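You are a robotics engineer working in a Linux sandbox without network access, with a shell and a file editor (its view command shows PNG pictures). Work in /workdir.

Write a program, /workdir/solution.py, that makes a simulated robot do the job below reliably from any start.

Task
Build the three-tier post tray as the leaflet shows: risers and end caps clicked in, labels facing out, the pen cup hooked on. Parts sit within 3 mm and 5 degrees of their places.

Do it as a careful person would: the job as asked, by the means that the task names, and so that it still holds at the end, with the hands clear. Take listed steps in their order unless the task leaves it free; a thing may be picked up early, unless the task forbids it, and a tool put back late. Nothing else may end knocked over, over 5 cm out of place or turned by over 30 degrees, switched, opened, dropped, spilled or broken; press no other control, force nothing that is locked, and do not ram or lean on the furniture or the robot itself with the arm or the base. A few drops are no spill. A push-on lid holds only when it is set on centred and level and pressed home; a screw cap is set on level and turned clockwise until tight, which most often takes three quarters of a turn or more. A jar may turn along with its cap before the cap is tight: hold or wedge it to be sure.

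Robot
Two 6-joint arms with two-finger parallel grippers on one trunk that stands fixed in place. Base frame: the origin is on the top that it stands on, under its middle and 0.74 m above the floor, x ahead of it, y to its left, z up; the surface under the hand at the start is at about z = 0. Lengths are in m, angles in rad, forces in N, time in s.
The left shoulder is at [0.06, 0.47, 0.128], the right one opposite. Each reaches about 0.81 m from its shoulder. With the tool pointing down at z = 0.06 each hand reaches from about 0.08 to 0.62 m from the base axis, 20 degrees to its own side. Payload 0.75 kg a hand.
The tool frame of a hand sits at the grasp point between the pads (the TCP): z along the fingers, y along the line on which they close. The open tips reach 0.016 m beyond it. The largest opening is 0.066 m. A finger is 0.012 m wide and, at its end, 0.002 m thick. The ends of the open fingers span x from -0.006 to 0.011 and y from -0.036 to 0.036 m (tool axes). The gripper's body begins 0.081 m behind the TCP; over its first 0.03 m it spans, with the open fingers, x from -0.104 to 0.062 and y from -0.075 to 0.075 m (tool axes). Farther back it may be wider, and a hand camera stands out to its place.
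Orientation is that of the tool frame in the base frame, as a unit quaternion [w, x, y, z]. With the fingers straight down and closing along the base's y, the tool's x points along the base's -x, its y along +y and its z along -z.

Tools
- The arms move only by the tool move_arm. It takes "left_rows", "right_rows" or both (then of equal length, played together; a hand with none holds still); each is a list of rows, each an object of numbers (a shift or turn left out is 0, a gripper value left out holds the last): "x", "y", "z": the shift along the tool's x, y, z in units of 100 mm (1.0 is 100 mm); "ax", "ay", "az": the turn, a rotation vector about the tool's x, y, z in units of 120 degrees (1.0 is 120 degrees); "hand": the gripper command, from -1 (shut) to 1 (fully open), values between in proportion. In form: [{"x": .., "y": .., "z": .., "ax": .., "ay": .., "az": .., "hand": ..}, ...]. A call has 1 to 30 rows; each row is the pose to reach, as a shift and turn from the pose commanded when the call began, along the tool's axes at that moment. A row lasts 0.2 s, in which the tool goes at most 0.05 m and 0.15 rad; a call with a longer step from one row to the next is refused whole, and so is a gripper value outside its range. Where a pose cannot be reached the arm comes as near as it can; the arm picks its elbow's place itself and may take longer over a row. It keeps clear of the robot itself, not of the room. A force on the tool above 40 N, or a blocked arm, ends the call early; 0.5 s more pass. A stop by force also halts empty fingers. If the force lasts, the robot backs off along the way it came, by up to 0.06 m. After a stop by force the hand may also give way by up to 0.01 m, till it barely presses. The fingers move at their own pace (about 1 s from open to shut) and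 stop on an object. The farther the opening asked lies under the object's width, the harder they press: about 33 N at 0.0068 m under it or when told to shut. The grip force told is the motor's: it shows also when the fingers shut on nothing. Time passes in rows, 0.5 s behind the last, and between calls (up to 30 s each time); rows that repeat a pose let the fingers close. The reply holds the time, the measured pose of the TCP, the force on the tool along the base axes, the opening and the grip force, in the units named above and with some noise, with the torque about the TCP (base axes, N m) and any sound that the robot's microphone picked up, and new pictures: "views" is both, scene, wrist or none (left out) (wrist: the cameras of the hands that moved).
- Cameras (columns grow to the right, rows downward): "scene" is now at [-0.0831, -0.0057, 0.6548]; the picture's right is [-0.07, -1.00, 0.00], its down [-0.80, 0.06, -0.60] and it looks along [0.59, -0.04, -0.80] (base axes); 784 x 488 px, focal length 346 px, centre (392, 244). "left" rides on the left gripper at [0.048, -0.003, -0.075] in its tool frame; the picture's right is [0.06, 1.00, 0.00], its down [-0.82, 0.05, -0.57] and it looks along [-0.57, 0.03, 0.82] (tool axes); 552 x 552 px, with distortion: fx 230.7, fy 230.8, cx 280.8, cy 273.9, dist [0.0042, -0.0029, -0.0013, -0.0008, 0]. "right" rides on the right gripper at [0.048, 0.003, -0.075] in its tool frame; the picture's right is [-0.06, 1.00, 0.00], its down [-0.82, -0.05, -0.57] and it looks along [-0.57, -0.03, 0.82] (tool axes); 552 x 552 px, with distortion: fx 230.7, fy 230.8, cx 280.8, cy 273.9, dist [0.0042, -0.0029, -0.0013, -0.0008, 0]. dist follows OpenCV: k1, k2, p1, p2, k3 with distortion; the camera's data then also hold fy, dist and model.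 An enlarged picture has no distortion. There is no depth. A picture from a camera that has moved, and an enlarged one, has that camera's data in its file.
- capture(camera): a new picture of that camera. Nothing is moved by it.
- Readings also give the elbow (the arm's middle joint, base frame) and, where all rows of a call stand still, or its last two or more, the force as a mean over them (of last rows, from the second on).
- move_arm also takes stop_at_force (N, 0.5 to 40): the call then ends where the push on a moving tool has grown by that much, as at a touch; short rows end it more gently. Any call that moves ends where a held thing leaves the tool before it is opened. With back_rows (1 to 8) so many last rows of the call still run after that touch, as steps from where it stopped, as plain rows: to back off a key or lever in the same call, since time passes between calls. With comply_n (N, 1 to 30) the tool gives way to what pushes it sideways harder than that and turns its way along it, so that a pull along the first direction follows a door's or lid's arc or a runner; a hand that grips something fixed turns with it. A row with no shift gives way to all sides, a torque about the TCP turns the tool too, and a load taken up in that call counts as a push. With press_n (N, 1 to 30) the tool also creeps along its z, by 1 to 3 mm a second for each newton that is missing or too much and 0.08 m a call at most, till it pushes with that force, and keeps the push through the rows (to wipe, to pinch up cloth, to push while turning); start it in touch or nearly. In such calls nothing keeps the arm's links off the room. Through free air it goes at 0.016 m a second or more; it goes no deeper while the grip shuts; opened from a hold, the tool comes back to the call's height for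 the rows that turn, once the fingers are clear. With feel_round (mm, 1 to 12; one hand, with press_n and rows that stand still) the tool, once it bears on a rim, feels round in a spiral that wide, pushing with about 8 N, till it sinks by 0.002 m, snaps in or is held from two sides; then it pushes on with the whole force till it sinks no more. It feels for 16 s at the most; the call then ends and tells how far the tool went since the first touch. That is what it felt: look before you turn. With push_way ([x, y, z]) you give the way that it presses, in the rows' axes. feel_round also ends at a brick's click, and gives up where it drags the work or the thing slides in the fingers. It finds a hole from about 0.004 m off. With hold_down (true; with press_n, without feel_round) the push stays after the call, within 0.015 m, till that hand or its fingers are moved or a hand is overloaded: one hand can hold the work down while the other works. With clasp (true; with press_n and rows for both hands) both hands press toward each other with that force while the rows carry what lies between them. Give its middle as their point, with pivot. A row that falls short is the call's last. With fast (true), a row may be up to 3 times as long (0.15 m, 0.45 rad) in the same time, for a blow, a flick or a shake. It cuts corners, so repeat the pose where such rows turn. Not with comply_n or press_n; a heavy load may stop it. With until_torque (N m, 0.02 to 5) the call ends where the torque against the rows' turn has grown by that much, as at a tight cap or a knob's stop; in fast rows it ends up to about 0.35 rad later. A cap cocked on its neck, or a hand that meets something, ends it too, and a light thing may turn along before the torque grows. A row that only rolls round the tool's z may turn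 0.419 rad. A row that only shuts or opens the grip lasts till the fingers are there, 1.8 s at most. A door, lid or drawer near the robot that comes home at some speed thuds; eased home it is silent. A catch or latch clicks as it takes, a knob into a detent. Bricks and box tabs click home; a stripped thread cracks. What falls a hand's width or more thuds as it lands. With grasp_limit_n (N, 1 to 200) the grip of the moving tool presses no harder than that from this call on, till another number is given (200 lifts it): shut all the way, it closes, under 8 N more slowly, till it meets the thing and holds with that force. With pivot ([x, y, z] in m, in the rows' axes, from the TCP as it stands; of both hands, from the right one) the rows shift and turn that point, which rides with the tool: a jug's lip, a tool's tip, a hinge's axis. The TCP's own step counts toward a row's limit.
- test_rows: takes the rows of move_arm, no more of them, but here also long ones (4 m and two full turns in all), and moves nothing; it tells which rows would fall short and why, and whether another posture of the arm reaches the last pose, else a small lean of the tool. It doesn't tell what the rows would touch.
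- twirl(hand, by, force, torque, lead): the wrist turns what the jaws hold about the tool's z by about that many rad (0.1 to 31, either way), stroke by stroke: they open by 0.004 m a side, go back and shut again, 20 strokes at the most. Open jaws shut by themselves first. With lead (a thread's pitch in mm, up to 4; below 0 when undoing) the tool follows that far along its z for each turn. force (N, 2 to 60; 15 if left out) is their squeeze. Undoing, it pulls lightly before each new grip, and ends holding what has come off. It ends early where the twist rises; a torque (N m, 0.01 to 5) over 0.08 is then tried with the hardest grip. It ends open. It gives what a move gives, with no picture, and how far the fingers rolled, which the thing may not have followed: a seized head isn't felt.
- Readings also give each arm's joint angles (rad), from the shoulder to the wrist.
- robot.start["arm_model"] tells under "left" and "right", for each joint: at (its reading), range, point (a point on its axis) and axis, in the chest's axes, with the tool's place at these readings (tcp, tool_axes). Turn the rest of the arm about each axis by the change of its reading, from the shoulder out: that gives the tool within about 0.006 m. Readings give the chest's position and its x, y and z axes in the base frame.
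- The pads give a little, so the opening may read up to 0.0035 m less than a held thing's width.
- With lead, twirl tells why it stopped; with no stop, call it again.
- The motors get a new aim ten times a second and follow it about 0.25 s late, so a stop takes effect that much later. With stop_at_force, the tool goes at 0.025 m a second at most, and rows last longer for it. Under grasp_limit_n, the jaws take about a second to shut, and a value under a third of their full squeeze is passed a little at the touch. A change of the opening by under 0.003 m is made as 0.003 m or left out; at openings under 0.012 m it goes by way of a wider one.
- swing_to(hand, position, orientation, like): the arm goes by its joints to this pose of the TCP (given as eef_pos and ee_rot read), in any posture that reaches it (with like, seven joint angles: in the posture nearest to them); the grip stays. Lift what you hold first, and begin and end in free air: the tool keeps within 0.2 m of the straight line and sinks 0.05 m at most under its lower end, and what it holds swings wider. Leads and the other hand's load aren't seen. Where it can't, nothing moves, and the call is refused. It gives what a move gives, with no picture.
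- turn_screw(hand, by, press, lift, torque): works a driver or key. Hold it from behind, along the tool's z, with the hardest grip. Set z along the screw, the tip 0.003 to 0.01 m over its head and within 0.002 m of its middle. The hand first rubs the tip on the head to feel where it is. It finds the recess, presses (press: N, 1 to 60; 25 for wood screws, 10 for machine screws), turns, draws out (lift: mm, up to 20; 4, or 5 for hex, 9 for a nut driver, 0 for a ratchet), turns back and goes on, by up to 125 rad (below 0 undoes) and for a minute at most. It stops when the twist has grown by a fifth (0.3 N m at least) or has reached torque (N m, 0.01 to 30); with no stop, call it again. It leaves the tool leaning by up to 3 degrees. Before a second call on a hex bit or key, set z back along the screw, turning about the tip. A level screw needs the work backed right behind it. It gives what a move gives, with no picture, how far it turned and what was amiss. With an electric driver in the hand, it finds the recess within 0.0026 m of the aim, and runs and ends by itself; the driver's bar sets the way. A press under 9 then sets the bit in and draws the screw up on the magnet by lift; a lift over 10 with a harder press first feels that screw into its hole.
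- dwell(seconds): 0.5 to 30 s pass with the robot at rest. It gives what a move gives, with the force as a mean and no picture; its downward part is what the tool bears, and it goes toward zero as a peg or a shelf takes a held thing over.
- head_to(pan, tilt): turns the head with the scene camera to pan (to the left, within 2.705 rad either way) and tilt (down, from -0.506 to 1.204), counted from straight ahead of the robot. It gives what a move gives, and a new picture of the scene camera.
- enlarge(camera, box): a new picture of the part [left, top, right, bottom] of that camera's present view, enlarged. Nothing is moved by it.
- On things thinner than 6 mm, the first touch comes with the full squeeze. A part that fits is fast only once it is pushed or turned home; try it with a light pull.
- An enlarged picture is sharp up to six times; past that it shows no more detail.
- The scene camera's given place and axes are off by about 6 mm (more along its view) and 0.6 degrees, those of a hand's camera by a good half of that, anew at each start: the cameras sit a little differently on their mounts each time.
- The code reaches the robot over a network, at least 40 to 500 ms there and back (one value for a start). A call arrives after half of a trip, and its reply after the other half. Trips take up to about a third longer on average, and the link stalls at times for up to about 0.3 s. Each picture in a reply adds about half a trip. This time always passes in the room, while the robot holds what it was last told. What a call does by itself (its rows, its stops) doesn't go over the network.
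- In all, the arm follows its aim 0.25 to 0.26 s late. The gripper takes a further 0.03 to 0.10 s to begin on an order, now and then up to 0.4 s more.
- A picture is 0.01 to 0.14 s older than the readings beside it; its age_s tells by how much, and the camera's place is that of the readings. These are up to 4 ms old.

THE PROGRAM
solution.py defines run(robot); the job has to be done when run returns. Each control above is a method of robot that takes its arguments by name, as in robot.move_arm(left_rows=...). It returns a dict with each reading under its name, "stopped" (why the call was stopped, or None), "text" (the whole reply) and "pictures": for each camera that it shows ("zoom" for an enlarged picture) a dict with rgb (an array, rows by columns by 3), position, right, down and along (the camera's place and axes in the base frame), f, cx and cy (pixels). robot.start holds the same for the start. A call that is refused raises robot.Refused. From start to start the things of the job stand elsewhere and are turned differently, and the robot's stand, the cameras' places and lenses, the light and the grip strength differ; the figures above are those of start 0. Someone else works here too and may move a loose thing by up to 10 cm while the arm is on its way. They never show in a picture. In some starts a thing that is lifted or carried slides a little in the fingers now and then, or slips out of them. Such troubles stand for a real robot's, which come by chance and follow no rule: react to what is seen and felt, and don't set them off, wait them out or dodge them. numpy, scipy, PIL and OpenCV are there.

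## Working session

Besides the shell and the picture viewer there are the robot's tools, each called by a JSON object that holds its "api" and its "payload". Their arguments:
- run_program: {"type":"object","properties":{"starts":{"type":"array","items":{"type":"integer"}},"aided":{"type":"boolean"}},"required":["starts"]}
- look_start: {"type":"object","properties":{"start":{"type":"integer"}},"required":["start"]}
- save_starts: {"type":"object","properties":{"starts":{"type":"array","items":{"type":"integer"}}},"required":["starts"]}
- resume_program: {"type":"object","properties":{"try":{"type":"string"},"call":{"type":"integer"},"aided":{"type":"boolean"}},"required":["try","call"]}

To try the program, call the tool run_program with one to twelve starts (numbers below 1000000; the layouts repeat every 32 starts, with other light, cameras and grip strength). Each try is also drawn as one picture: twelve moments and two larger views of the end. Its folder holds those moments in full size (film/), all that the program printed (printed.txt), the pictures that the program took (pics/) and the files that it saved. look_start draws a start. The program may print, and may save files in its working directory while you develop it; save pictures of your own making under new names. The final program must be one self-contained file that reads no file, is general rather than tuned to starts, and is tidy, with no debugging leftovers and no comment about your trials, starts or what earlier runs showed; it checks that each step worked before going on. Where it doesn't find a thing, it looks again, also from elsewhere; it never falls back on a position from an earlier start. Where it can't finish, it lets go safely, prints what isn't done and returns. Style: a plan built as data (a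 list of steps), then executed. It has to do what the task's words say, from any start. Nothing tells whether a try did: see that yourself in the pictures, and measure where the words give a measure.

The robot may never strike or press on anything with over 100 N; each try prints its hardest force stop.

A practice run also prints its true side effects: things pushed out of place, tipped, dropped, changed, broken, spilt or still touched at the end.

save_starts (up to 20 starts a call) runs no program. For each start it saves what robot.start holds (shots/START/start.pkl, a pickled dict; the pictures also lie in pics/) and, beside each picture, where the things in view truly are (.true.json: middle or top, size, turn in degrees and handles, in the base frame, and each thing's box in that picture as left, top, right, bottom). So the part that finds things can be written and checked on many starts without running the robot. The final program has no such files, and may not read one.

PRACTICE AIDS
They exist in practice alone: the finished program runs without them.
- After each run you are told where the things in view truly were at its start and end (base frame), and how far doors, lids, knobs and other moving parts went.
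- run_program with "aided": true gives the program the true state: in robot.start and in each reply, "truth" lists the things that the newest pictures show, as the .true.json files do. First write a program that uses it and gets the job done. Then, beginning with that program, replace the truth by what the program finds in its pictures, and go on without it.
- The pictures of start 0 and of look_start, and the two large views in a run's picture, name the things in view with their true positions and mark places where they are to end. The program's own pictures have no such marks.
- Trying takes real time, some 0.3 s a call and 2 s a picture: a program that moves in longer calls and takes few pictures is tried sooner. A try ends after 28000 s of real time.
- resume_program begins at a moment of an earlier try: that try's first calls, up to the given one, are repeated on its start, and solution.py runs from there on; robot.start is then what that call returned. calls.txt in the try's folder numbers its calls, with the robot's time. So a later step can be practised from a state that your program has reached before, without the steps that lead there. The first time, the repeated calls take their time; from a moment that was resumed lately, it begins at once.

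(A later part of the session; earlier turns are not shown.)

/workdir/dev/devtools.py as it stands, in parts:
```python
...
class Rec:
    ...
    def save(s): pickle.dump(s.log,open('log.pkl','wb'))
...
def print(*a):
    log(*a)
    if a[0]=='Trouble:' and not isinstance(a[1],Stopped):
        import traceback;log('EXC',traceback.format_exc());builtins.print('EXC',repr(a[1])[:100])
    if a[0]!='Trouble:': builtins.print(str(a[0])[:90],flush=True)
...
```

```bash
cd /workdir && sed -n '/^#17[0-9] == fit/,/^#245/p' runs/018_start33/log.txt | cut -c1-150; echo ...; sed -n '/^#340/,/^#362/p' runs/018_start33/log.txt | cut -c1-150
```

```text
#177 == fit riser 3 left [0.0 0.0 16.0 0.0 162.8 0.0] 0.036 0.7596
#179   look 14.56 0.4402 [13.1 -4.3 35.7 0.1 0.0 0.1]
#181   look 20.32 0.6024 [5.6 -0.9 17.7 0.1 -0.0 0.3]
#183   look 28.8 0.6423 [0.3 0.6 0.5 0.1 0.2 -0.3]
#184   grip 0.0146 33.1
#186   held 0.3 [[19.04, 0.56]] [0.1 -0.2 -0.1 -0.5 0.9 0.2]
#186   held 5 [[19.04, 0.57]] [0.6 -0.2 -0.7 -0.5 0.7 0.2]
#188   held 0.3 [[18.48, 0.59], [107.0, 0.63]] [0.2 -0.2 -0.2 -0.6 0.6 0.2]
#188   held 5 [[18.48, 0.58], [109.34, 0.65]] [0.6 -0.2 -1.0 -0.6 -0.6 0.2]
#188   seat [-1.0 2.1 25.7]
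#191   held 0.3 [[18.48, 0.59], [103.79, 0.57]] [0.2 -0.2 -0.3 -0.6 0.2 0.2]
#191   held 5 [[19.36, 0.61], [102.79, 0.6]] [0.8 -0.2 -1.3 -0.6 -0.8 0.2]
#191   seat [-0.8 0.3 17.9]
#192   lined [0.0 0.0] [0.6 0.3 13.7]
#193   down [1.6 -1.2 13.2] [0.1 0.8 9.3]
#194   down [2.2 -4.3 13.0] [-1.2 4.0 12.3]
#195   down [2.2 -4.2 13.0] [-0.7 3.5 4.9]
#196   held 0.3 [[19.28, 0.36], [104.05, 0.64]] [-0.0 -0.1 -0.5 -0.6 0.7 0.2]
#196   held 5 [[21.52, 0.5], [103.45, 0.64]] [0.2 -0.1 -1.3 -0.5 3.8 0.1]
#196   seat [1.0 0.2 14.5]
#196   down [1.0 0.2 14.5] [-0.7 3.5 4.9]
#199   held 0.3 [[22.24, 0.53], [103.09, 0.67]] [0.0 -0.1 -1.1 -0.3 3.7 0.1]
#199   held 5 [[21.52, 0.52], [104.09, 0.67]] [-0.3 -0.1 -0.7 -0.4 3.2 0.1]
#199   seat [-0.2 -0.4 18.1]
#202   lined [-0.2 1.0] [-0.3 0.4 14.2]
#203   down [-0.5 -1.9 14.3] [-1.3 -0.3 12.3]
#204   down [0.5 -3.5 14.0] [-0.5 -0.1 15.9]
#205   down [0.5 -3.6 14.0] [-0.2 -0.3 8.1]
#206   held 0.3 [[23.04, 0.46], [104.51, 0.68]] [0.0 -0.1 -1.3 -0.3 3.7 0.1]
#206   held 5 [[26.0, 0.51], [103.51, 0.69]] [-1.1 -0.1 -1.2 -0.2 5.9 0.0]
#206   seat [0.3 -3.0 14.1]
#206   down [0.3 -3.0 14.1] [-0.2 -0.3 8.1]
#208   held 0.3 [[23.68, 0.51], [100.41, 0.73]] [-0.1 -0.1 -1.3 -0.2 4.0 0.1]
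#208   held 5 [[26.4, 0.59], [100.41, 0.73]] [-0.9 -0.1 -1.7 -0.2 5.5 0.0]
#208   seat [1.9 1.7 17.5]
#210   lined [0.2 1.7] [-0.1 2.1 13.9]
#211   down [0.3 -0.7 13.7] [-0.6 2.1 11.0]
#212   down [0.7 -2.5 13.6] [-0.6 1.5 13.4]
#213   down [0.8 -2.5 13.6] [-1.7 1.4 4.6]
#214   held 0.3 [[24.08, 0.49], [103.86, 0.67]] [-0.2 -0.1 -1.4 -0.2 4.3 0.1]
#214   held 5 [[26.48, 0.56], [103.26, 0.68]] [-2.0 -0.1 -0.7 -0.1 7.5 0.0]
#214   seat [0.4 -2.2 13.5]
#214   down [0.4 -2.2 13.5] [-1.7 1.4 4.6]
#216   held 0.3 [[24.72, 0.51], [102.08, 0.71]] [-0.3 -0.1 -1.4 -0.2 4.6 0.0]
#216   held 5 [[26.48, 0.57], [101.74, 0.71]] [-1.7 -0.1 -0.9 -0.1 7.5 0.0]
#216   seat [-0.1 1.5 19.0]
#218   lined [-0.5 2.2] [-0.2 1.9 13.8]
#219   down [0.5 -0.4 13.4] [-0.4 0.0 11.3]
#220   down [0.6 -3.2 13.0] [-1.7 1.2 13.0]
#221   down [0.7 -3.1 13.0] [-0.6 1.1 7.6]
#222   held 0.3 [[24.32, 0.48], [105.11, 0.68]] [-0.4 -0.1 -1.5 -0.2 4.7 0.0]
#222   held 5 [[26.56, 0.57], [103.91, 0.69]] [-2.5 -0.1 -0.8 -0.1 10.3 0.0]
#222   seat [0.6 -3.1 12.7]
#222   down [0.6 -3.1 12.7] [-0.6 1.1 7.6]
#224   held 0.3 [[25.52, 0.51], [100.54, 0.72]] [-0.4 -0.1 -1.6 -0.1 5.2 0.0]
#224   held 5 [[26.56, 0.55], [100.19, 0.72]] [-2.4 -0.1 -0.7 -0.1 10.6 0.0]
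#224   seat [-0.1 3.2 18.6]
#226   lined [-0.8 2.6] [-1.0 1.8 14.4]
#227   down [-1.0 0.5 12.9] [-1.1 0.8 7.9]
#228   down [-0.9 -1.2 12.5] [-1.0 1.6 11.4]
#229   down [-0.9 -1.1 12.4] [-0.9 0.8 3.4]
#230   held 0.3 [[26.0, 0.45], [102.91, 0.7]] [-0.6 -0.1 -1.7 -0.2 5.5 0.0]
#230   held 5 [[27.36, 0.55], [101.36, 0.7]] [-3.2 -0.1 -0.2 -0.1 12.5 0.0]
#230   seat [-1.1 2.6 12.7]
#230   down [-1.1 2.6 12.7] [-0.9 0.8 3.4]
#232   held 0.3 [[19.44, 0.63], [105.69, 0.65]] [-3.6 -0.0 0.3 -0.1 13.0 0.0]
#232   held 5 [[19.84, 0.65], [105.69, 0.65]] [-4.4 -0.0 1.4 -0.1 14.1 0.0]
#232   seat [1.4 1.5 17.8]
#233   lined [0.5 2.5] [1.1 2.2 14.2]
#234   down [1.3 1.0 12.2] [-0.1 1.4 8.6]
#235   down [1.9 -0.4 12.0] [-1.3 4.4 14.0]
#236   down [1.9 -0.7 12.0] [-0.8 -0.9 6.5]
#237   held 0.3 [[18.24, 0.62], [100.82, 0.66]] [-3.8 -0.0 0.3 -0.1 13.4 0.0]
#237   held 5 [[18.24, 0.63], [100.82, 0.66]] [-4.5 -0.0 1.2 -0.1 14.5 0.0]
#237   seat [1.8 -0.2 12.1]
#237   down [1.8 -0.2 12.1] [-0.8 -0.9 6.5]
#239 Trouble: the riser 3 does not go in
#243   held 0.3 [[27.2, 0.51], [110.08, 0.78]] [-3.7 -0.0 -0.1 -0.1 13.1 0.0]
#243   held 5 [[27.76, 0.59], [107.08, 0.8]] [-2.8 -0.0 -0.6 -0.1 17.0 -0.0]
#243   seat [0.8 0.2 25.3]
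#246   held 0.3 [[26.96, 0.47], [109.65, 0.79]] [-3.5 0.0 -0.3 -0.1 13.1 0.0]
#246   held 5 [[27.76, 0.52], [109.05, 0.79]] [-2.0 0.0 -1.5 -0.0 14.5 0.0]
#246   seat [0.9 -0.4 20.1]
#247   lined [0.0 0.0] [0.0 0.2 13.4]
#248   down [-0.3 -1.2 10.6] [2.2 -0.8 6.9]
#249   down [-0.4 -1.8 10.5] [-0.5 2.5 12.6]
#250   down [-0.6 -1.7 10.4] [-0.8 -1.0 6.3]
#251   held 0.3 [[27.76, 0.46], [109.64, 0.74]] [-3.5 0.0 -0.5 -0.0 13.3 0.0]
#251   held 5 [[27.76, 0.49], [109.04, 0.74]] [-3.0 0.0 -1.1 -0.0 13.1 0.0]
#251   seat [-0.7 -1.6 10.7]
#251   down [-0.7 -1.6 10.7] [-0.8 -1.0 6.3]
#253   held 0.3 [[27.36, 0.51], [109.91, 0.77]] [-3.4 0.0 -0.6 -0.0 13.3 0.0]
#253   held 5 [[27.36, 0.53], [108.91, 0.78]] [-3.2 0.0 -0.7 -0.0 13.8 0.0]
#253   seat [-0.4 0.8 17.9]
#257   lined [-0.0 1.1] [0.6 0.9 14.3]
#258   down [-0.3 -0.2 10.9] [0.1 -0.2 7.4]
#259   down [-0.5 -0.4 10.8] [1.4 0.4 12.5]
#260   down [-0.3 -0.0 10.8] [-2.2 -0.1 5.4]
#261   held 0.3 [[27.76, 0.52], [107.97, 0.76]] [-3.5 0.0 -0.7 -0.0 13.4 0.0]
#261   held 5 [[28.16, 0.53], [107.97, 0.76]] [-3.1 0.0 -1.1 -0.0 13.5 0.0]
#261   seat [-0.5 0.1 10.8]
#261   down [-0.5 0.1 10.8] [-2.2 -0.1 5.4]
#264   held 0.3 [[28.56, 0.53], [111.54, 0.77]] [-3.4 0.1 -0.8 -0.0 13.3 0.0]
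#264   held 5 [[28.56, 0.53], [111.54, 0.77]] [-2.9 0.1 -1.4 -0.0 12.9 0.0]
#264   seat [2.4 2.1 18.6]
#265   lined [1.5 1.1] [2.2 1.6 14.1]
#266   down [1.9 1.4 11.4] [1.5 1.1 7.9]
#267   down [1.9 -0.1 11.5] [-0.2 1.6 9.5]
#268   down [1.8 0.1 11.4] [-1.4 0.3 5.8]
#269   held 0.3 [[28.56, 0.48], [110.97, 0.75]] [-3.4 0.1 -0.9 -0.0 13.6 -0.0]
#269   held 5 [[27.76, 0.48], [110.97, 0.75]] [-4.0 0.1 -0.1 -0.0 14.8 0.0]
#269   seat [2.0 0.3 11.3]
#269   down [2.0 0.3 11.3] [-1.4 0.3 5.8]
#271   held 0.3 [[28.16, 0.49], [109.39, 0.78]] [-3.4 0.1 -0.9 0.0 13.8 -0.0]
#271   held 5 [[28.16, 0.48], [109.39, 0.78]] [-3.9 0.1 -0.2 0.0 15.3 -0.0]
#271   seat [0.3 1.4 19.4]
#272   lined [0.3 1.5] [0.9 1.1 14.9]
#273   down [0.6 0.3 11.4] [2.2 -1.2 9.4]
#274   down [0.5 -0.7 11.3] [0.9 1.7 13.8]
#275   down [0.5 -0.9 11.3] [0.2 -0.4 7.0]
#276   held 0.3 [[28.56, 0.5], [109.3, 0.74]] [-3.5 0.1 -1.1 0.0 14.1 -0.0]
#276   held 5 [[28.4, 0.53], [109.3, 0.74]] [-3.7 0.1 -0.9 0.0 14.9 -0.0]
#276   seat [0.5 -0.6 11.2]
#276   down [0.5 -0.6 11.2] [0.2 -0.4 7.0]
#278   held 0.3 [[28.16, 0.5], [107.55, 0.79]] [-3.6 0.1 -1.0 0.0 14.4 -0.0]
#278   held 5 [[28.4, 0.52], [106.95, 0.8]] [-4.7 0.1 0.4 0.0 16.2 -0.0]
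#278   seat [-0.1 2.3 17.8]
#281   lined [0.2 1.7] [-0.4 1.7 13.6]
#282   down [0.0 -0.7 11.2] [1.2 -0.7 8.0]
#283   down [-0.1 -1.0 11.3] [2.5 -0.8 12.6]
#284   down [-0.2 -1.1 11.2] [0.9 -1.8 7.0]
#285   held 0.3 [[29.2, 0.52], [109.03, 0.75]] [-3.7 0.1 -1.1 0.0 14.6 -0.0]
#285   held 5 [[28.8, 0.51], [109.03, 0.75]] [-4.3 0.1 -0.2 0.0 15.8 -0.0]
#285   seat [-0.1 -0.8 11.3]
#285   down [-0.1 -0.8 11.3] [0.9 -1.8 7.0]
#287   held 0.3 [[27.6, 0.52], [108.27, 0.78]] [-3.8 0.1 -1.0 0.0 14.8 -0.0]
#287   held 5 [[27.6, 0.54], [107.27, 0.79]] [-4.1 0.1 -0.6 0.0 15.5 -0.0]
#287   seat [-0.8 2.3 18.6]
#288   lined [-0.3 2.4] [-0.7 2.1 12.4]
#289   down [-0.8 1.6 11.6] [0.9 -0.3 7.0]
#290   down [-0.5 0.2 11.3] [0.5 1.3 10.6]
#291   down [-0.5 0.2 11.2] [-0.4 -0.4 6.7]
#292   held 0.3 [[28.4, 0.54], [107.67, 0.76]] [-3.8 0.1 -1.1 0.1 15.1 -0.0]
#292   held 5 [[28.8, 0.52], [107.67, 0.77]] [-4.4 0.1 -0.2 0.1 16.1 -0.0]
#292   seat [-0.5 0.3 11.1]
#292   down [-0.5 0.3 11.1] [-0.4 -0.4 6.7]
#294 Trouble: the riser 3 does not go in
#298   held 0.3 [[28.16, 0.55], [122.13, 0.75]] [-3.9 0.1 -1.1 0.1 15.2 -0.0]
#298   held 5 [[30.72, 0.57], [118.53, 0.77]] [-5.4 0.1 2.4 0.1 24.0 -0.1]
#298   seat [0.9 1.6 26.7]
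#300   held 0.3 [[27.84, 0.57], [121.72, 0.74]] [-3.9 0.1 -1.0 0.1 15.4 -0.0]
#300   held 5 [[28.24, 0.58], [121.72, 0.74]] [-4.1 0.1 -0.7 0.1 16.1 -0.0]
#300   seat [0.3 0.2 16.9]
#301   lined [0.0 0.0] [0.1 -0.2 14.6]
#302   down [-0.2 0.3 12.3] [0.4 -0.7 7.5]
#303   down [-0.2 0.1 12.3] [2.9 -1.8 13.8]
#304   down [-0.2 0.1 12.3] [1.0 -2.9 6.4]
#305   held 0.3 [[28.64, 0.57], [124.22, 0.74]] [-4.0 0.1 -0.9 0.1 15.6 -0.0]
#305   held 5 [[29.04, 0.57], [124.22, 0.74]] [-4.4 0.1 -0.4 0.1 16.0 -0.0]
#305   seat [-0.4 0.2 12.3]
#305   down [-0.4 0.2 12.3] [1.0 -2.9 6.4]
#308   held 0.3 [[27.84, 0.54], [120.28, 0.76]] [-4.0 0.1 -0.8 0.1 15.7 -0.0]
#308   held 5 [[31.04, 0.52], [117.08, 0.77]] [-6.1 0.1 3.4 0.1 24.9 -0.1]
#308   seat [1.4 -0.6 18.8]
#310   lined [1.0 -0.9] [0.8 -1.1 14.6]
#311   down [0.7 -1.3 12.6] [2.1 -2.2 10.0]
#312   down [0.7 -1.3 12.7] [2.3 -0.7 13.8]
#313   down [0.7 -1.3 12.6] [0.9 -3.7 6.6]
#314   held 0.3 [[29.04, 0.57], [122.2, 0.74]] [-4.1 0.0 -0.8 0.1 15.8 -0.0]
#314   held 5 [[29.44, 0.57], [122.2, 0.74]] [-4.4 0.0 -0.4 0.1 16.1 -0.0]
#314   seat [0.5 -1.0 12.4]
#314   down [0.5 -1.0 12.4] [0.9 -3.7 6.6]
#316   held 0.3 [[27.84, 0.55], [120.26, 0.77]] [-4.2 0.0 -0.8 0.1 15.9 -0.0]
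#316   held 5 [[31.92, 0.54], [116.47, 0.78]] [-6.1 0.0 3.0 0.1 25.3 -0.1]
#316   seat [0.5 -0.6 19.3]
#317   lined [1.3 0.5] [1.1 1.2 14.6]
#318   down [0.9 1.4 12.7] [0.3 2.7 7.9]
#319   down [0.9 1.0 12.6] [3.8 0.1 15.5]
#320   down [0.9 1.0 12.6] [0.5 0.0 8.0]
#321   held 0.3 [[29.44, 0.53], [126.5, 0.74]] [-4.2 0.0 -0.8 0.1 15.9 -0.0]
#321   held 5 [[29.44, 0.52], [126.5, 0.74]] [-4.4 0.0 -0.6 0.1 16.2 -0.0]
#321   seat [0.8 1.3 12.3]
#321   down [0.8 1.3 12.3] [0.5 0.0 8.0]
#323   held 0.3 [[27.84, 0.54], [118.63, 0.78]] [-4.2 0.0 -0.7 0.1 16.0 -0.0]
#323   held 5 [[31.28, 0.51], [114.83, 0.78]] [-5.3 0.0 2.2 0.1 24.3 -0.1]
#323   seat [-0.6 -1.8 19.5]
#325   lined [-0.6 -0.6] [-0.6 -0.8 15.2]
#326   down [-0.8 -0.6 12.1] [1.9 -1.7 9.6]
#327   down [-1.0 -0.6 12.2] [2.5 -0.2 14.5]
#328   down [-1.0 -0.6 12.2] [-0.6 1.2 6.1]
#329   held 0.3 [[29.44, 0.53], [125.16, 0.74]] [-4.3 0.0 -0.7 0.1 16.0 -0.0]
#329   held 5 [[29.44, 0.54], [125.15, 0.74]] [-4.5 0.0 -0.5 0.1 16.3 -0.0]
#329   seat [-0.7 -0.5 12.2]
#329   down [-0.7 -0.5 12.2] [-0.6 1.2 6.1]
#332   held 0.3 [[28.64, 0.56], [123.31, 0.76]] [-4.3 0.0 -0.6 0.1 16.2 -0.0]
#332   held 5 [[28.64, 0.57], [123.31, 0.76]] [-4.6 0.0 -0.4 0.1 16.7 -0.0]
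#332   seat [1.3 0.4 17.7]
#333   lined [1.3 -0.2] [2.0 0.4 14.5]
#334   down [1.5 0.4 12.4] [1.6 -0.7 8.2]
#335   down [1.5 -0.1 12.1] [2.2 2.0 13.5]
#336   down [1.5 -0.1 12.1] [-0.9 -0.8 6.7]
#337   held 0.3 [[29.44, 0.55], [122.89, 0.74]] [-4.4 0.0 -0.6 0.1 16.2 -0.1]
#337   held 5 [[29.44, 0.55], [122.89, 0.74]] [-4.5 0.0 -0.6 0.1 16.3 -0.1]
#337   seat [1.6 -0.0 12.3]
#337   down [1.6 -0.0 12.3] [-0.9 -0.8 6.7]
#340   held 0.3 [[27.44, 0.54], [122.22, 0.77]] [-4.4 0.0 -0.7 0.1 16.2 -0.1]
#340   held 5 [[31.36, 0.52], [119.42, 0.78]] [-4.5 0.0 0.5 0.1 22.0 -0.1]
#340   seat [-0.7 0.5 18.5]
#342   lined [-0.5 0.8] [-0.1 0.7 14.7]
#343   down [-0.1 0.7 12.3] [2.0 -1.9 7.8]
#344   down [-0.2 0.6 12.3] [1.4 2.6 12.4]
#345   down [-0.2 0.6 12.3] [0.6 -2.2 7.2]
#346   held 0.3 [[29.44, 0.56], [124.23, 0.74]] [-4.5 0.0 -0.6 0.1 16.3 -0.1]
#346   held 5 [[29.44, 0.56], [124.23, 0.73]] [-4.7 0.0 -0.3 0.1 16.5 -0.1]
#346   seat [0.1 0.6 12.2]
#346   down [0.1 0.6 12.2] [0.6 -2.2 7.2]
#348 Trouble: the riser 3 does not go in
#359 confirm riser 3 22.4 0.104
#360    guess riser 3 [309.7 406.9 8.0] 10 90 cover 0.75 due 20 share 0.27 merit 0.99
#360    guess riser 3 [309.7 406.9 8.0] -170 90 cover 0.75 due 20 share 0.26 merit 0.98
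#361    guess riser 3 [177.1 -599.9 8.0] 0 90 cover 0.22 due 13 share 0.62 merit 0.71
#361    guess riser 3 [177.1 -599.9 8.0] 180 90 cover 0.22 due 12 share 0.65 merit 0.73
#361 found riser 3 True [306.9 404.6 8.1 88.8 9.1 9.2]
#361 == fit riser 7 left [0.0 0.0 16.0 0.0 162.8 0.0] 0.036 0.7748
#363   look 16.24 0.2126 [13.9 -0.6 35.5 -0.0 0.3 0.1]
#365   look 21.2 0.333 [4.9 0.5 17.3 -0.2 -0.1 0.2]
#367   look 30.72 0.4252 [-0.2 0.3 -0.1 -0.0 -0.1 0.2]
#368   grip 0.0146 33.2
#370   held 0.3 [[19.6, 0.55]] [-0.6 -0.1 -0.2 -0.1 -0.3 0.0]
#370   held 5 [[19.76, 0.53]] [-0.3 -0.1 -0.4 -0.1 0.2 0.0]
#372   held 0.3 [[18.88, 0.57], [110.58, 0.64]] [-0.5 -0.1 -0.3 -0.1 -0.4 0.0]
#372   held 5 [[19.76, 0.58], [110.57, 0.65]] [0.1 -0.1 -1.1 -0.2 -0.8 0.1]
#372   seat [2.1 2.0 26.9]
#374   held 0.3 [[19.28, 0.57], [112.02, 0.65]] [-0.4 -0.1 -0.4 -0.2 -0.4 0.0]
#374   held 5 [[19.76, 0.56], [111.41, 0.65]] [0.2 -0.1 -1.2 -0.2 -0.7 0.1]
#374   seat [-0.2 -0.7 18.1]
#375   lined [0.0 0.0] [-0.1 0.2 12.8]
#376   down [0.1 -0.7 8.8] [-0.3 1.1 1.4]
#377   down [0.1 -1.0 3.8] [-0.7 -1.0 2.3]
#377   down [0.1 -1.0 3.8] [-0.7 -1.0 2.3]
#379   held 0.3 [[19.28, 0.44], [109.72, 0.67]] [-0.7 -0.1 -0.6 -0.1 0.2 0.0]
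#379   held 5 [[20.64, 0.64], [109.02, 0.67]] [-0.3 -0.1 -1.3 -0.1 2.2 0.0]
#379   seat [-0.2 1.0 3.0]
#379   down [-0.2 1.0 3.0] [-0.7 1.1 10.8]
#380    t=457 heard: snap
#380   pushed [-1.3 2.9 1.3] [-0.5 4.9 23.4]
#384   after [[19.04, 0.72]] [-0.2 0.3 0.7]
#387   seated 14.64 0.6283 [-0.3 0.1 0.6]
#387 #### step riser True
#387 == fit green label right [0.0 -0.0 25.0 -180.0 0.0 0.0] 0.028 1.0604
#389   look 53.4167 0.4873 [-0.8 2.2 34.7 0.3 0.1 -0.7]
#391   look 40.0153 0.3849 [0.6 1.0 18.5 -0.0 -0.1 -0.4]
#393   look 51.304 0.2434 [-0.4 -0.6 -0.2 0.1 -0.2 -0.1]
#393 Trouble: the green label is not where it was
#399 confirm green label 77.4982 0.7343
#399 found green label True [148.3 -280.6 0.2 0.7 -0.2 -116.9]
#399 == fit green label right [0.8 -0.0 24.9 -179.1 0.0 18.0] 0.028 1.4322
#401   look 40.6713 0.4301 [6.1 -1.4 35.7 0.1 0.1 0.2]
#403   look 42.247 0.4749 [3.9 -0.4 17.6 0.1 -0.1 -0.1]
#405   look 52.4696 0.3615 [-0.4 -0.1 -0.3 0.0 -0.0 -0.2]
#406   grip 0.0073 33.4
#408   held 0.3 [[33.67, 0.41]] [-0.2 0.2 -0.8 0.4 -0.6 -0.1]
#408   held 5 [[33.7, 0.42]] [0.4 0.3 -1.6 0.5 -0.6 -0.0]
#410   held 0.3 [[27.5, 0.39], [41.0, 0.53]] [-0.5 0.0 -0.9 0.3 -0.2 0.0]
#410   held 5 [[27.89, 0.41], [40.0, 0.54]] [-0.3 0.1 -1.7 0.3 1.0 0.1]
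#410   seat [0.4 0.4 24.9 0.3 -0.0 26.3]
#412   held 0.3 [[27.85, 0.41], [49.38, 0.56]] [-0.6 -0.0 -0.8 0.2 0.0 0.1]
#412   held 5 [[28.8, 0.42], [49.03, 0.57]] [-0.6 -0.0 -0.9 0.2 0.6 0.1]
#412   seat [0.7 -0.6 21.1 0.7 -0.6 21.3]
#413   lined [0.0 0.0] [-0.0 0.2 17.6 -0.0 0.0 17.6]
#414   down [-0.3 -0.3 10.5 -0.3 -0.1 10.4] [0.6 0.8 3.3]
#415   down [-1.0 -0.5 4.7 -1.0 -0.6 4.5] [0.6 0.2 2.4]
#415   down [-1.0 -0.5 4.7 -1.0 -0.6 4.5] [0.6 0.2 2.4]
#417   held 0.3 [[24.62, 0.44], [49.37, 0.62]] [-0.6 -0.1 -1.0 0.3 -0.0 0.0]
#417   held 5 [[24.71, 0.48], [49.36, 0.62]] [-0.4 -0.1 -2.1 0.4 1.1 0.0]
#417   seat [0.4 -0.0 0.3 0.4 0.1 0.2]
#417   down [0.4 -0.0 0.3 0.4 0.1 0.2] [2.1 1.7 9.1]
#418   pushed [0.4 -0.1 0.2 0.4 0.1 0.1] [-0.7 0.3 13.9]
#422   after [[47.33, 0.56]] [-0.0 -0.1 -0.1 -0.0 0.3 -0.1]
#425   seated 44.9071 0.423 [0.1 0.3 0.1 0.1 0.6 0.1]
#425 #### step green label True
#425 == fit blue tray left [-111.5 0.0 22.0 -127.3 127.3 0.0] 0.023 1.4533
< truncated lines 283-310 >
... 22.88 0.4907 [19.8 -0.1 30.4 0.2 0.6 -0.3]
#460   look 29.76 0.535 [9.3 -0.7 15.2 0.0 0.3 0.0]
#462   look 32.64 0.5171 [0.6 -0.1 0.1 -0.1 0.2 0.0]
#463   grip 0.0143 33.1
#465   held 0.3 [[23.36, 0.63]] [0.7 -0.0 0.1 0.1 1.2 -0.1]
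#465   held 5 [[23.76, 0.64]] [0.6 -0.0 0.3 0.1 1.9 -0.1]
#467   held 0.3 [[27.36, 0.68], [100.16, 0.72]] [0.6 -0.0 0.1 0.1 1.4 -0.0]
#467   held 5 [[27.36, 0.68], [100.16, 0.72]] [0.5 -0.0 0.2 0.1 1.7 -0.0]
#467   seat [0.1 -0.9 31.9]
#469   held 0.3 [[27.36, 0.7], [111.27, 0.69]] [0.5 -0.0 0.2 0.0 1.2 -0.0]
#469   held 5 [[26.96, 0.72], [111.27, 0.69]] [0.4 -0.0 0.4 0.0 1.1 -0.0]
#469   seat [0.5 -0.1 18.0]
#470   lined [0.0 0.0] [-0.2 -0.5 14.3]
#471   down [0.1 -0.4 7.5] [1.7 -3.8 1.7]
#472   down [0.4 -0.7 5.0] [2.0 -2.3 2.8]
#472   down [0.4 -0.7 5.0] [2.0 -2.3 2.8]
#474   held 0.3 [[27.36, 0.65], [118.89, 0.66]] [0.5 -0.0 0.1 0.0 1.5 -0.0]
#474   held 5 [[27.36, 0.65], [118.89, 0.66]] [0.6 -0.1 -0.2 0.0 1.8 -0.0]
#474   seat [0.7 -0.3 2.5]
#474   down [0.7 -0.3 2.5] [0.3 -1.4 5.6]
#475    t=584 heard: snap
#475   pushed [0.0 0.4 1.0] [1.1 -1.7 24.6]
#479   after [[30.16, 0.67]] [0.3 0.2 0.7]
#482   seated 21.6 0.8504 [0.3 -0.0 0.5]
#482 #### step riser True
#482 == fit riser 2 left [-1.6 0.0 19.7 0.0 157.1 0.0] 0.036 0.753
#484   look 17.2 0.4249 [15.8 0.3 31.6 -0.1 0.4 0.5]
#486   look 22.96 0.4312 [8.1 -0.1 17.7 -0.0 -0.1 -0.1]
#488   look 33.76 0.4674 [0.7 0.4 -0.0 -0.0 0.2 -0.3]
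#489   grip 0.0146 32.6
#491   held 0.3 [[26.8, 0.59]] [-0.1 -0.2 -0.7 -0.6 1.4 0.3]
#491   held 5 [[26.8, 0.59]] [0.2 -0.2 -1.1 -0.6 1.4 0.2]
#493   held 0.3 [[26.4, 0.74], [138.27, 0.65]] [-0.2 -0.2 -0.7 -0.6 1.6 0.3]
#493   held 5 [[26.0, 0.73], [138.27, 0.65]] [-0.4 -0.2 -0.7 -0.6 1.6 0.3]
#493   seat [2.0 -2.6 24.3]
#496   held 0.3 [[26.0, 0.7], [136.1, 0.64]] [-0.2 -0.2 -0.7 -0.6 1.5 0.3]
#496   held 5 [[25.04, 0.72], [136.7, 0.64]] [-0.1 -0.2 -1.0 -0.6 0.6 0.3]
#496   seat [0.7 0.4 18.0]
#497   lined [0.0 0.0] [0.9 0.1 14.3]
#498   down [0.2 1.0 9.5] [2.0 -1.9 1.8]
#499   down [-0.1 0.4 4.4] [3.0 -2.4 2.8]
#499   down [-0.1 0.4 4.4] [3.0 -2.4 2.8]
#501   held 0.3 [[25.2, 0.66], [128.69, 0.6]] [-0.4 -0.2 -0.7 -0.6 1.4 0.3]
#501   held 5 [[25.36, 0.55], [123.21, 0.61]] [1.7 -0.2 -2.9 -0.6 6.9 0.3]
#501   seat [0.5 0.4 1.8]
#501   down [0.5 0.4 1.8] [1.3 -1.1 8.1]
#502    t=624 heard: snap
#502   pushed [0.3 0.6 0.4] [0.4 0.0 20.4]
#506   after [[23.36, 0.69]] [0.0 0.5 0.6]
#509   seated 20.96 0.8283 [0.1 0.2 0.3]
#509 #### step riser True
#509 == fit riser 8 left [0.0 0.0 16.0 0.0 157.1 0.0] 0.036 0.6947
#511   look 20.64 0.5001 [15.2 1.8 30.6 0.1 0.2 0.1]
#513   look 25.76 0.5638 [7.4 0.8 16.9 -0.1 0.1 0.4]
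#515   look 35.6 0.598 [0.1 0.9 -0.9 -0.2 0.2 -0.3]
#516   grip 0.0146 33.2
#518   held 0.3 [[26.64, 0.6]] [-0.4 -0.1 -1.1 -0.3 1.0 0.1]
#518   held 5 [[25.84, 0.62]] [-0.7 -0.1 -0.8 -0.3 1.4 0.1]
#520   held 0.3 [[26.4, 0.58], [92.53, 0.4]] [-0.5 -0.1 -1.3 -0.4 1.1 0.2]
#520   held 5 [[25.68, 0.58], [93.77, 0.4]] [-0.5 -0.1 -1.8 -0.4 -1.0 0.2]
#520   seat [0.2 -0.0 24.7]
#522   held 0.3 [[26.4, 0.56], [90.24, 0.41]] [-0.6 -0.1 -1.4 -0.5 0.9 0.2]
#522   held 5 [[24.32, 0.56], [90.83, 0.41]] [-0.2 -0.1 -2.2 -0.5 -1.2 0.2]
#522   seat [1.2 -0.0 18.0]
#524   lined [0.0 0.0] [-0.3 -0.0 15.1]
#525   down [0.0 -0.6 10.4] [0.2 1.4 7.7]
#526   down [0.4 0.0 3.0] [0.3 -0.4 2.0]
#526   down [0.4 0.0 3.0] [0.3 -0.4 2.0]
#528   held 0.3 [[24.8, 0.56], [75.21, 0.45]] [-0.7 -0.1 -1.5 -0.4 1.4 0.2]
#528   held 5 [[25.84, 0.61], [74.79, 0.44]] [-0.3 -0.1 -2.5 -0.4 1.6 0.2]
#528   seat [0.5 -0.4 0.8]
#528   down [0.5 -0.4 0.8] [0.6 2.6 11.0]
#529    t=663 heard: snap
#529   pushed [0.1 0.9 -0.6] [0.0 0.0 22.9]
#533   after [[21.52, 0.59]] [-0.4 -0.1 -0.6]
#536   seated 14.16 0.8013 [-0.4 0.1 -0.1]
#536 #### step riser True
#536 Trouble: no hand gets at the riser 3
#536 Trouble: no hand gets at the riser 3
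#536 Trouble: no hand gets at the riser 3
#536 Trouble: no hand gets at the riser 3
#536 Trouble: no hand gets at the riser 3
#536 Trouble: no hand gets at the riser 3
#536 Trouble: no hand gets at the riser 3
#536 Trouble: no hand gets at the riser 3
#536 Trouble: no hand gets at the riser 3
#536 Trouble: no hand gets at the riser 3
#536 #### step riser False
#536 Not done: riser on the blue tray; yellow label on the blue tray; orange tray on the blue tray; red label on the orange tray; divider on the orang
...
#340   held 0.3 [[27.44, 0.54], [122.22, 0.77]] [-4.4 0.0 -0.7 0.1 16.2 -0.1]
#340   held 5 [[31.36, 0.52], [119.42, 0.78]] [-4.5 0.0 0.5 0.1 22.0 -0.1]
#340   seat [-0.7 0.5 18.5]
#342   lined [-0.5 0.8] [-0.1 0.7 14.7]
#343   down [-0.1 0.7 12.3] [2.0 -1.9 7.8]
#344   down [-0.2 0.6 12.3] [1.4 2.6 12.4]
#345   down [-0.2 0.6 12.3] [0.6 -2.2 7.2]
#346   held 0.3 [[29.44, 0.56], [124.23, 0.74]] [-4.5 0.0 -0.6 0.1 16.3 -0.1]
#346   held 5 [[29.44, 0.56], [124.23, 0.73]] [-4.7 0.0 -0.3 0.1 16.5 -0.1]
#346   seat [0.1 0.6 12.2]
#346   down [0.1 0.6 12.2] [0.6 -2.2 7.2]
#348 Trouble: the riser 3 does not go in
#359 confirm riser 3 22.4 0.104
#360    guess riser 3 [309.7 406.9 8.0] 10 90 cover 0.75 due 20 share 0.27 merit 0.99
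#360    guess riser 3 [309.7 406.9 8.0] -170 90 cover 0.75 due 20 share 0.26 merit 0.98
#361    guess riser 3 [177.1 -599.9 8.0] 0 90 cover 0.22 due 13 share 0.62 merit 0.71
#361    guess riser 3 [177.1 -599.9 8.0] 180 90 cover 0.22 due 12 share 0.65 merit 0.73
#361 found riser 3 True [306.9 404.6 8.1 88.8 9.1 9.2]
#361 == fit riser 7 left [0.0 0.0 16.0 0.0 162.8 0.0] 0.036 0.7748
#363   look 16.24 0.2126 [13.9 -0.6 35.5 -0.0 0.3 0.1]
#365   look 21.2 0.333 [4.9 0.5 17.3 -0.2 -0.1 0.2]
#367   look 30.72 0.4252 [-0.2 0.3 -0.1 -0.0 -0.1 0.2]
#368   grip 0.0146 33.2
#370   held 0.3 [[19.6, 0.55]] [-0.6 -0.1 -0.2 -0.1 -0.3 0.0]
#370   held 5 [[19.76, 0.53]] [-0.3 -0.1 -0.4 -0.1 0.2 0.0]
#372   held 0.3 [[18.88, 0.57], [110.58, 0.64]] [-0.5 -0.1 -0.3 -0.1 -0.4 0.0]
#372   held 5 [[19.76, 0.58], [110.57, 0.65]] [0.1 -0.1 -1.1 -0.2 -0.8 0.1]
#372   seat [2.1 2.0 26.9]
#374   held 0.3 [[19.28, 0.57], [112.02, 0.65]] [-0.4 -0.1 -0.4 -0.2 -0.4 0.0]
#374   held 5 [[19.76, 0.56], [111.41, 0.65]] [0.2 -0.1 -1.2 -0.2 -0.7 0.1]
#374   seat [-0.2 -0.7 18.1]
#375   lined [0.0 0.0] [-0.1 0.2 12.8]
#376   down [0.1 -0.7 8.8] [-0.3 1.1 1.4]
#377   down [0.1 -1.0 3.8] [-0.7 -1.0 2.3]
#377   down [0.1 -1.0 3.8] [-0.7 -1.0 2.3]
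#379   held 0.3 [[19.28, 0.44], [109.72, 0.67]] [-0.7 -0.1 -0.6 -0.1 0.2 0.0]
#379   held 5 [[20.64, 0.64], [109.02, 0.67]] [-0.3 -0.1 -1.3 -0.1 2.2 0.0]
#379   seat [-0.2 1.0 3.0]
#379   down [-0.2 1.0 3.0] [-0.7 1.1 10.8]
#380    t=457 heard: snap
#380   pushed [-1.3 2.9 1.3] [-0.5 4.9 23.4]
#384   after [[19.04, 0.72]] [-0.2 0.3 0.7]
#387   seated 14.64 0.6283 [-0.3 0.1 0.6]
#387 #### step riser True
#387 == fit green label right [0.0 -0.0 25.0 -180.0 0.0 0.0] 0.028 1.0604
#389   look 53.4167 0.4873 [-0.8 2.2 34.7 0.3 0.1 -0.7]
#391   look 40.0153 0.3849 [0.6 1.0 18.5 -0.0 -0.1 -0.4]
#393   look 51.304 0.2434 [-0.4 -0.6 -0.2 0.1 -0.2 -0.1]
#393 Trouble: the green label is not where it was
#399 confirm green label 77.4982 0.7343
#399 found green label True [148.3 -280.6 0.2 0.7 -0.2 -116.9]
#399 == fit green label right [0.8 -0.0 24.9 -179.1 0.0 18.0] 0.028 1.4322
#401   look 40.6713 0.4301 [6.1 -1.4 35.7 0.1 0.1 0.2]
#403   look 42.247 0.4749 [3.9 -0.4 17.6 0.1 -0.1 -0.1]
#405   look 52.4696 0.3615 [-0.4 -0.1 -0.3 0.0 -0.0 -0.2]
#406   grip 0.0073 33.4
#408   held 0.3 [[33.67, 0.41]] [-0.2 0.2 -0.8 0.4 -0.6 -0.1]
#408   held 5 [[33.7, 0.42]] [0.4 0.3 -1.6 0.5 -0.6 -0.0]
#410   held 0.3 [[27.5, 0.39], [41.0, 0.53]] [-0.5 0.0 -0.9 0.3 -0.2 0.0]
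#410   held 5 [[27.89, 0.41], [40.0, 0.54]] [-0.3 0.1 -1.7 0.3 1.0 0.1]
#410   seat [0.4 0.4 24.9 0.3 -0.0 26.3]
#412   held 0.3 [[27.85, 0.41], [49.38, 0.56]] [-0.6 -0.0 -0.8 0.2 0.0 0.1]
#412   held 5 [[28.8, 0.42], [49.03, 0.57]] [-0.6 -0.0 -0.9 0.2 0.6 0.1]
#412   seat [0.7 -0.6 21.1 0.7 -0.6 21.3]
#413   lined [0.0 0.0] [-0.0 0.2 17.6 -0.0 0.0 17.6]
#414   down [-0.3 -0.3 10.5 -0.3 -0.1 10.4] [0.6 0.8 3.3]
#415   down [-1.0 -0.5 4.7 -1.0 -0.6 4.5] [0.6 0.2 2.4]
#415   down [-1.0 -0.5 4.7 -1.0 -0.6 4.5] [0.6 0.2 2.4]
#417   held 0.3 [[24.62, 0.44], [49.37, 0.62]] [-0.6 -0.1 -1.0 0.3 -0.0 0.0]
#417   held 5 [[24.71, 0.48], [49.36, 0.62]] [-0.4 -0.1 -2.1 0.4 1.1 0.0]
#417   seat [0.4 -0.0 0.3 0.4 0.1 0.2]
#417   down [0.4 -0.0 0.3 0.4 0.1 0.2] [2.1 1.7 9.1]
#418   pushed [0.4 -0.1 0.2 0.4 0.1 0.1] [-0.7 0.3 13.9]
#422   after [[47.33, 0.56]] [-0.0 -0.1 -0.1 -0.0 0.3 -0.1]
#425   seated 44.9071 0.423 [0.1 0.3 0.1 0.1 0.6 0.1]
#425 #### step green label True
#425 == fit blue tray left [-111.5 0.0 22.0 -127.3 127.3 0.0] 0.023 1.4533
#427   look 144.2459 0.5119 [5.4 -0.8 34.0 -0.3 0.6 0.2]
#429   look 168.3192 0.4801 [0.9 -0.3 18.0 0.0 0.1 -0.1]
#431   look 169.6927 0.462 [-0.8 -0.1 -0.8 0.1 -0.2 -0.0]
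#432   grip 0.0031 33.6
#435   held 0.3 [[502.7, 0.63]] [-1.3 -0.1 -0.7 -1.4 -0.6 -0.2]
#435   held 5 [[502.71, 0.63]] [-1.3 -0.1 -0.7 -1.4 -0.6 -0.2]
#438   held 0.3 [[318.97, 0.61], [117.94, 0.68]] [-1.4 -0.2 -0.6 -1.5 -0.7 -0.1]
#438   held 5 [[318.96, 0.61], [117.95, 0.68]] [-1.4 -0.2 -0.6 -1.5 -0.7 -0.1]
#438   seat [1.3 2.4 32.8 2.0 2.4 35.0 2.0 3.9 34.9 1.3 3.9 32.7]
#441   held 0.3 [[318.49, 0.61], [109.47, 0.65]] [-1.3 -0.2 -0.5 -1.6 -0.7 -0.1]
#441   held 5 [[319.5, 0.61], [108.46, 0.65]] [-1.3 -0.2 -0.4 -1.6 -0.7 -0.1]
#441   seat [0.1 -0.5 17.1 0.4 -0.5 17.9 0.4 0.2 18.1 0.1 0.2 17.2]
#442   lined [0.0 0.0] [0.1 -0.8 15.0 0.2 -0.8 15.0 0.2 -0.7 14.7 0.1 -0.7 14.7]
#443   down [-0.4 0.4 6.8 -0.4 0.4 7.3 -0.4 0.5 7.7 -0.4 0.5 7.2] [1.0 -0.7 0.7]
#444   down [-0.3 -0.0 3.8 -0.1 -0.0 4.3 -0.1 0.4 4.2 -0.3 0.4 3.7] [-0.2 -1.8 0.5]
#444   down [-0.3 -0.0 3.8 -0.1 -0.0 4.3 -0.1 0.4 4.2 -0.3 0.4 3.7] [-0.2 -1.8 0.5]
#447   held 0.3 [[319.81, 0.61], [108.15, 0.63]] [-1.3 -0.2 -0.5 -1.6 -0.6 -0.1]
#447   held 5 [[319.83, 0.61], [108.15, 0.63]] [-1.3 -0.2 -0.5 -1.6 -0.6 -0.1]
#447   seat [-0.2 0.0 0.2 -0.1 0.0 0.3 -0.1 0.3 -0.1 -0.2 0.3 -0.2]
#447   down [-0.2 0.0 0.2 -0.1 0.0 0.3 -0.1 0.3 -0.1 -0.2 0.3 -0.2] [0.0 -0.3 5.5]
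#448   pushed [-0.3 -0.1 -0.0 -0.2 -0.1 -0.0 -0.2 0.2 -0.4 -0.3 0.2 -0.4] [1.3 -2.6 7.9]
#452   after [[175.35, 0.63]] [-0.8 -0.2 -0.1 -1.0 -0.2 -0.5 -1.0 -0.5 0.0 -0.8 -0.5 0.4]
#455 confirm black tray 523.5767 0.6733
#455 found black tray True [274.1 64.7 2.9 0.2 0.0 -19.0]
#456   seated 344.1998 0.7155 [-0.3 0.2 0.4 -0.4 0.2 -0.1 -0.4 -0.1 -0.9 -0.3 -0.1 -0.5]
#456 #### step blue tray True
#456 == fit riser 1 left [0.0 0.0 16.0 0.0 151.4 0.0] 0.036 0.8575
#458   look 22.88 0.4907 [19.8 -0.1 30.4 0.2 0.6 -0.3]
#460   look 29.76 0.535 [9.3 -0.7 15.2 0.0 0.3 0.0]
#462   look 32.64 0.5171 [0.6 -0.1 0.1 -0.1 0.2 0.0]
#463   grip 0.0143 33.1
#465   held 0.3 [[23.36, 0.63]] [0.7 -0.0 0.1 0.1 1.2 -0.1]
#465   held 5 [[23.76, 0.64]] [0.6 -0.0 0.3 0.1 1.9 -0.1]
#467   held 0.3 [[27.36, 0.68], [100.16, 0.72]] [0.6 -0.0 0.1 0.1 1.4 -0.0]
#467   held 5 [[27.36, 0.68], [100.16, 0.72]] [0.5 -0.0 0.2 0.1 1.7 -0.0]
#467   seat [0.1 -0.9 31.9]
#469   held 0.3 [[27.36, 0.7], [111.27, 0.69]] [0.5 -0.0 0.2 0.0 1.2 -0.0]
#469   held 5 [[26.96, 0.72], [111.27, 0.69]] [0.4 -0.0 0.4 0.0 1.1 -0.0]
#469   seat [0.5 -0.1 18.0]
#470   lined [0.0 0.0] [-0.2 -0.5 14.3]
#471   down [0.1 -0.4 7.5] [1.7 -3.8 1.7]
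#472   down [0.4 -0.7 5.0] [2.0 -2.3 2.8]
#472   down [0.4 -0.7 5.0] [2.0 -2.3 2.8]
#474   held 0.3 [[27.36, 0.65], [118.89, 0.66]] [0.5 -0.0 0.1 0.0 1.5 -0.0]
#474   held 5 [[27.36, 0.65], [118.89, 0.66]] [0.6 -0.1 -0.2 0.0 1.8 -0.0]
#474   seat [0.7 -0.3 2.5]
#474   down [0.7 -0.3 2.5] [0.3 -1.4 5.6]
#475    t=584 heard: snap
#475   pushed [0.0 0.4 1.0] [1.1 -1.7 24.6]
#479   after [[30.16, 0.67]] [0.3 0.2 0.7]
#482   seated 21.6 0.8504 [0.3 -0.0 0.5]
#482 #### step riser True
#482 == fit riser 2 left [-1.6 0.0 19.7 0.0 157.1 0.0] 0.036 0.753
#484   look 17.2 0.4249 [15.8 0.3 31.6 -0.1 0.4 0.5]
#486   look 22.96 0.4312 [8.1 -0.1 17.7 -0.0 -0.1 -0.1]
#488   look 33.76 0.4674 [0.7 0.4 -0.0 -0.0 0.2 -0.3]
#489   grip 0.0146 32.6
#491   held 0.3 [[26.8, 0.59]] [-0.1 -0.2 -0.7 -0.6 1.4 0.3]
#491   held 5 [[26.8, 0.59]] [0.2 -0.2 -1.1 -0.6 1.4 0.2]
#493   held 0.3 [[26.4, 0.74], [138.27, 0.65]] [-0.2 -0.2 -0.7 -0.6 1.6 0.3]
#493   held 5 [[26.0, 0.73], [138.27, 0.65]] [-0.4 -0.2 -0.7 -0.6 1.6 0.3]
#493   seat [2.0 -2.6 24.3]
#496   held 0.3 [[26.0, 0.7], [136.1, 0.64]] [-0.2 -0.2 -0.7 -0.6 1.5 0.3]
#496   held 5 [[25.04, 0.72], [136.7, 0.64]] [-0.1 -0.2 -1.0 -0.6 0.6 0.3]
#496   seat [0.7 0.4 18.0]
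#497   lined [0.0 0.0] [0.9 0.1 14.3]
#498   down [0.2 1.0 9.5] [2.0 -1.9 1.8]
#499   down [-0.1 0.4 4.4] [3.0 -2.4 2.8]
#499   down [-0.1 0.4 4.4] [3.0 -2.4 2.8]
#501   held 0.3 [[25.2, 0.66], [128.69, 0.6]] [-0.4 -0.2 -0.7 -0.6 1.4 0.3]
#501   held 5 [[25.36, 0.55], [123.21, 0.61]] [1.7 -0.2 -2.9 -0.6 6.9 0.3]
#501   seat [0.5 0.4 1.8]
#501   down [0.5 0.4 1.8] [1.3 -1.1 8.1]
#502    t=624 heard: snap
#502   pushed [0.3 0.6 0.4] [0.4 0.0 20.4]
#506   after [[23.36, 0.69]] [0.0 0.5 0.6]
#509   seated 20.96 0.8283 [0.1 0.2 0.3]
#509 #### step riser True
#509 == fit riser 8 left [0.0 0.0 16.0 0.0 157.1 0.0] 0.036 0.6947
#511   look 20.64 0.5001 [15.2 1.8 30.6 0.1 0.2 0.1]
#513   look 25.76 0.5638 [7.4 0.8 16.9 -0.1 0.1 0.4]
#515   look 35.6 0.598 [0.1 0.9 -0.9 -0.2 0.2 -0.3]
#516   grip 0.0146 33.2
#518   held 0.3 [[26.64, 0.6]] [-0.4 -0.1 -1.1 -0.3 1.0 0.1]
#518   held 5 [[25.84, 0.62]] [-0.7 -0.1 -0.8 -0.3 1.4 0.1]
#520   held 0.3 [[26.4, 0.58], [92.53, 0.4]] [-0.5 -0.1 -1.3 -0.4 1.1 0.2]
#520   held 5 [[25.68, 0.58], [93.77, 0.4]] [-0.5 -0.1 -1.8 -0.4 -1.0 0.2]
#520   seat [0.2 -0.0 24.7]
#522   held 0.3 [[26.4, 0.56], [90.24, 0.41]] [-0.6 -0.1 -1.4 -0.5 0.9 0.2]
#522   held 5 [[24.32, 0.56], [90.83, 0.41]] [-0.2 -0.1 -2.2 -0.5 -1.2 0.2]
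#522   seat [1.2 -0.0 18.0]
#524   lined [0.0 0.0] [-0.3 -0.0 15.1]
#525   down [0.0 -0.6 10.4] [0.2 1.4 7.7]
#526   down [0.4 0.0 3.0] [0.3 -0.4 2.0]
#526   down [0.4 0.0 3.0] [0.3 -0.4 2.0]
#528   held 0.3 [[24.8, 0.56], [75.21, 0.45]] [-0.7 -0.1 -1.5 -0.4 1.4 0.2]
#528   held 5 [[25.84, 0.61], [74.79, 0.44]] [-0.3 -0.1 -2.5 -0.4 1.6 0.2]
#528   seat [0.5 -0.4 0.8]
#528   down [0.5 -0.4 0.8] [0.6 2.6 11.0]
#529    t=663 heard: snap
#529   pushed [0.1 0.9 -0.6] [0.0 0.0 22.9]
#533   after [[21.52, 0.59]] [-0.4 -0.1 -0.6]
#536   seated 14.16 0.8013 [-0.4 0.1 -0.1]
#536 #### step riser True
#536 Trouble: no hand gets at the riser 3
#536 Trouble: no hand gets at the riser 3
#536 Trouble: no hand gets at the riser 3
#536 Trouble: no hand gets at the riser 3
#536 Trouble: no hand gets at the riser 3
#536 Trouble: no hand gets at the riser 3
#536 Trouble: no hand gets at the riser 3
#536 Trouble: no hand gets at the riser 3
#536 Trouble: no hand gets at the riser 3
#536 Trouble: no hand gets at the riser 3
#536 #### step riser False
#536 Not done: riser on the blue tray; yellow label on the blue tray; orange tray on the blue tray; red label on the orange tray; divider on the orang
```

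```bash
cd /workdir/runs/018_start33 && python3 - <<'EOF'
from PIL import Image
fs=['0183','0186','0191','0196','0222','0237','0261','0346']
W=Image.new('RGB',(4*400,2*400))
for i,f in enumerate(fs):
    im=Image.open(f'ov{f}_0.jpg');print(im.size,end='')
    W.paste(im.crop((180,230,380,430)).resize((400,400),Image.BICUBIC),(i%4*400,i//4*400))
W.save('/tmp/m.png')
EOF
```

```text
(552, 552)(552, 552)(552, 552)(552, 552)(552, 552)(552, 552)(552, 552)(552, 552)
```

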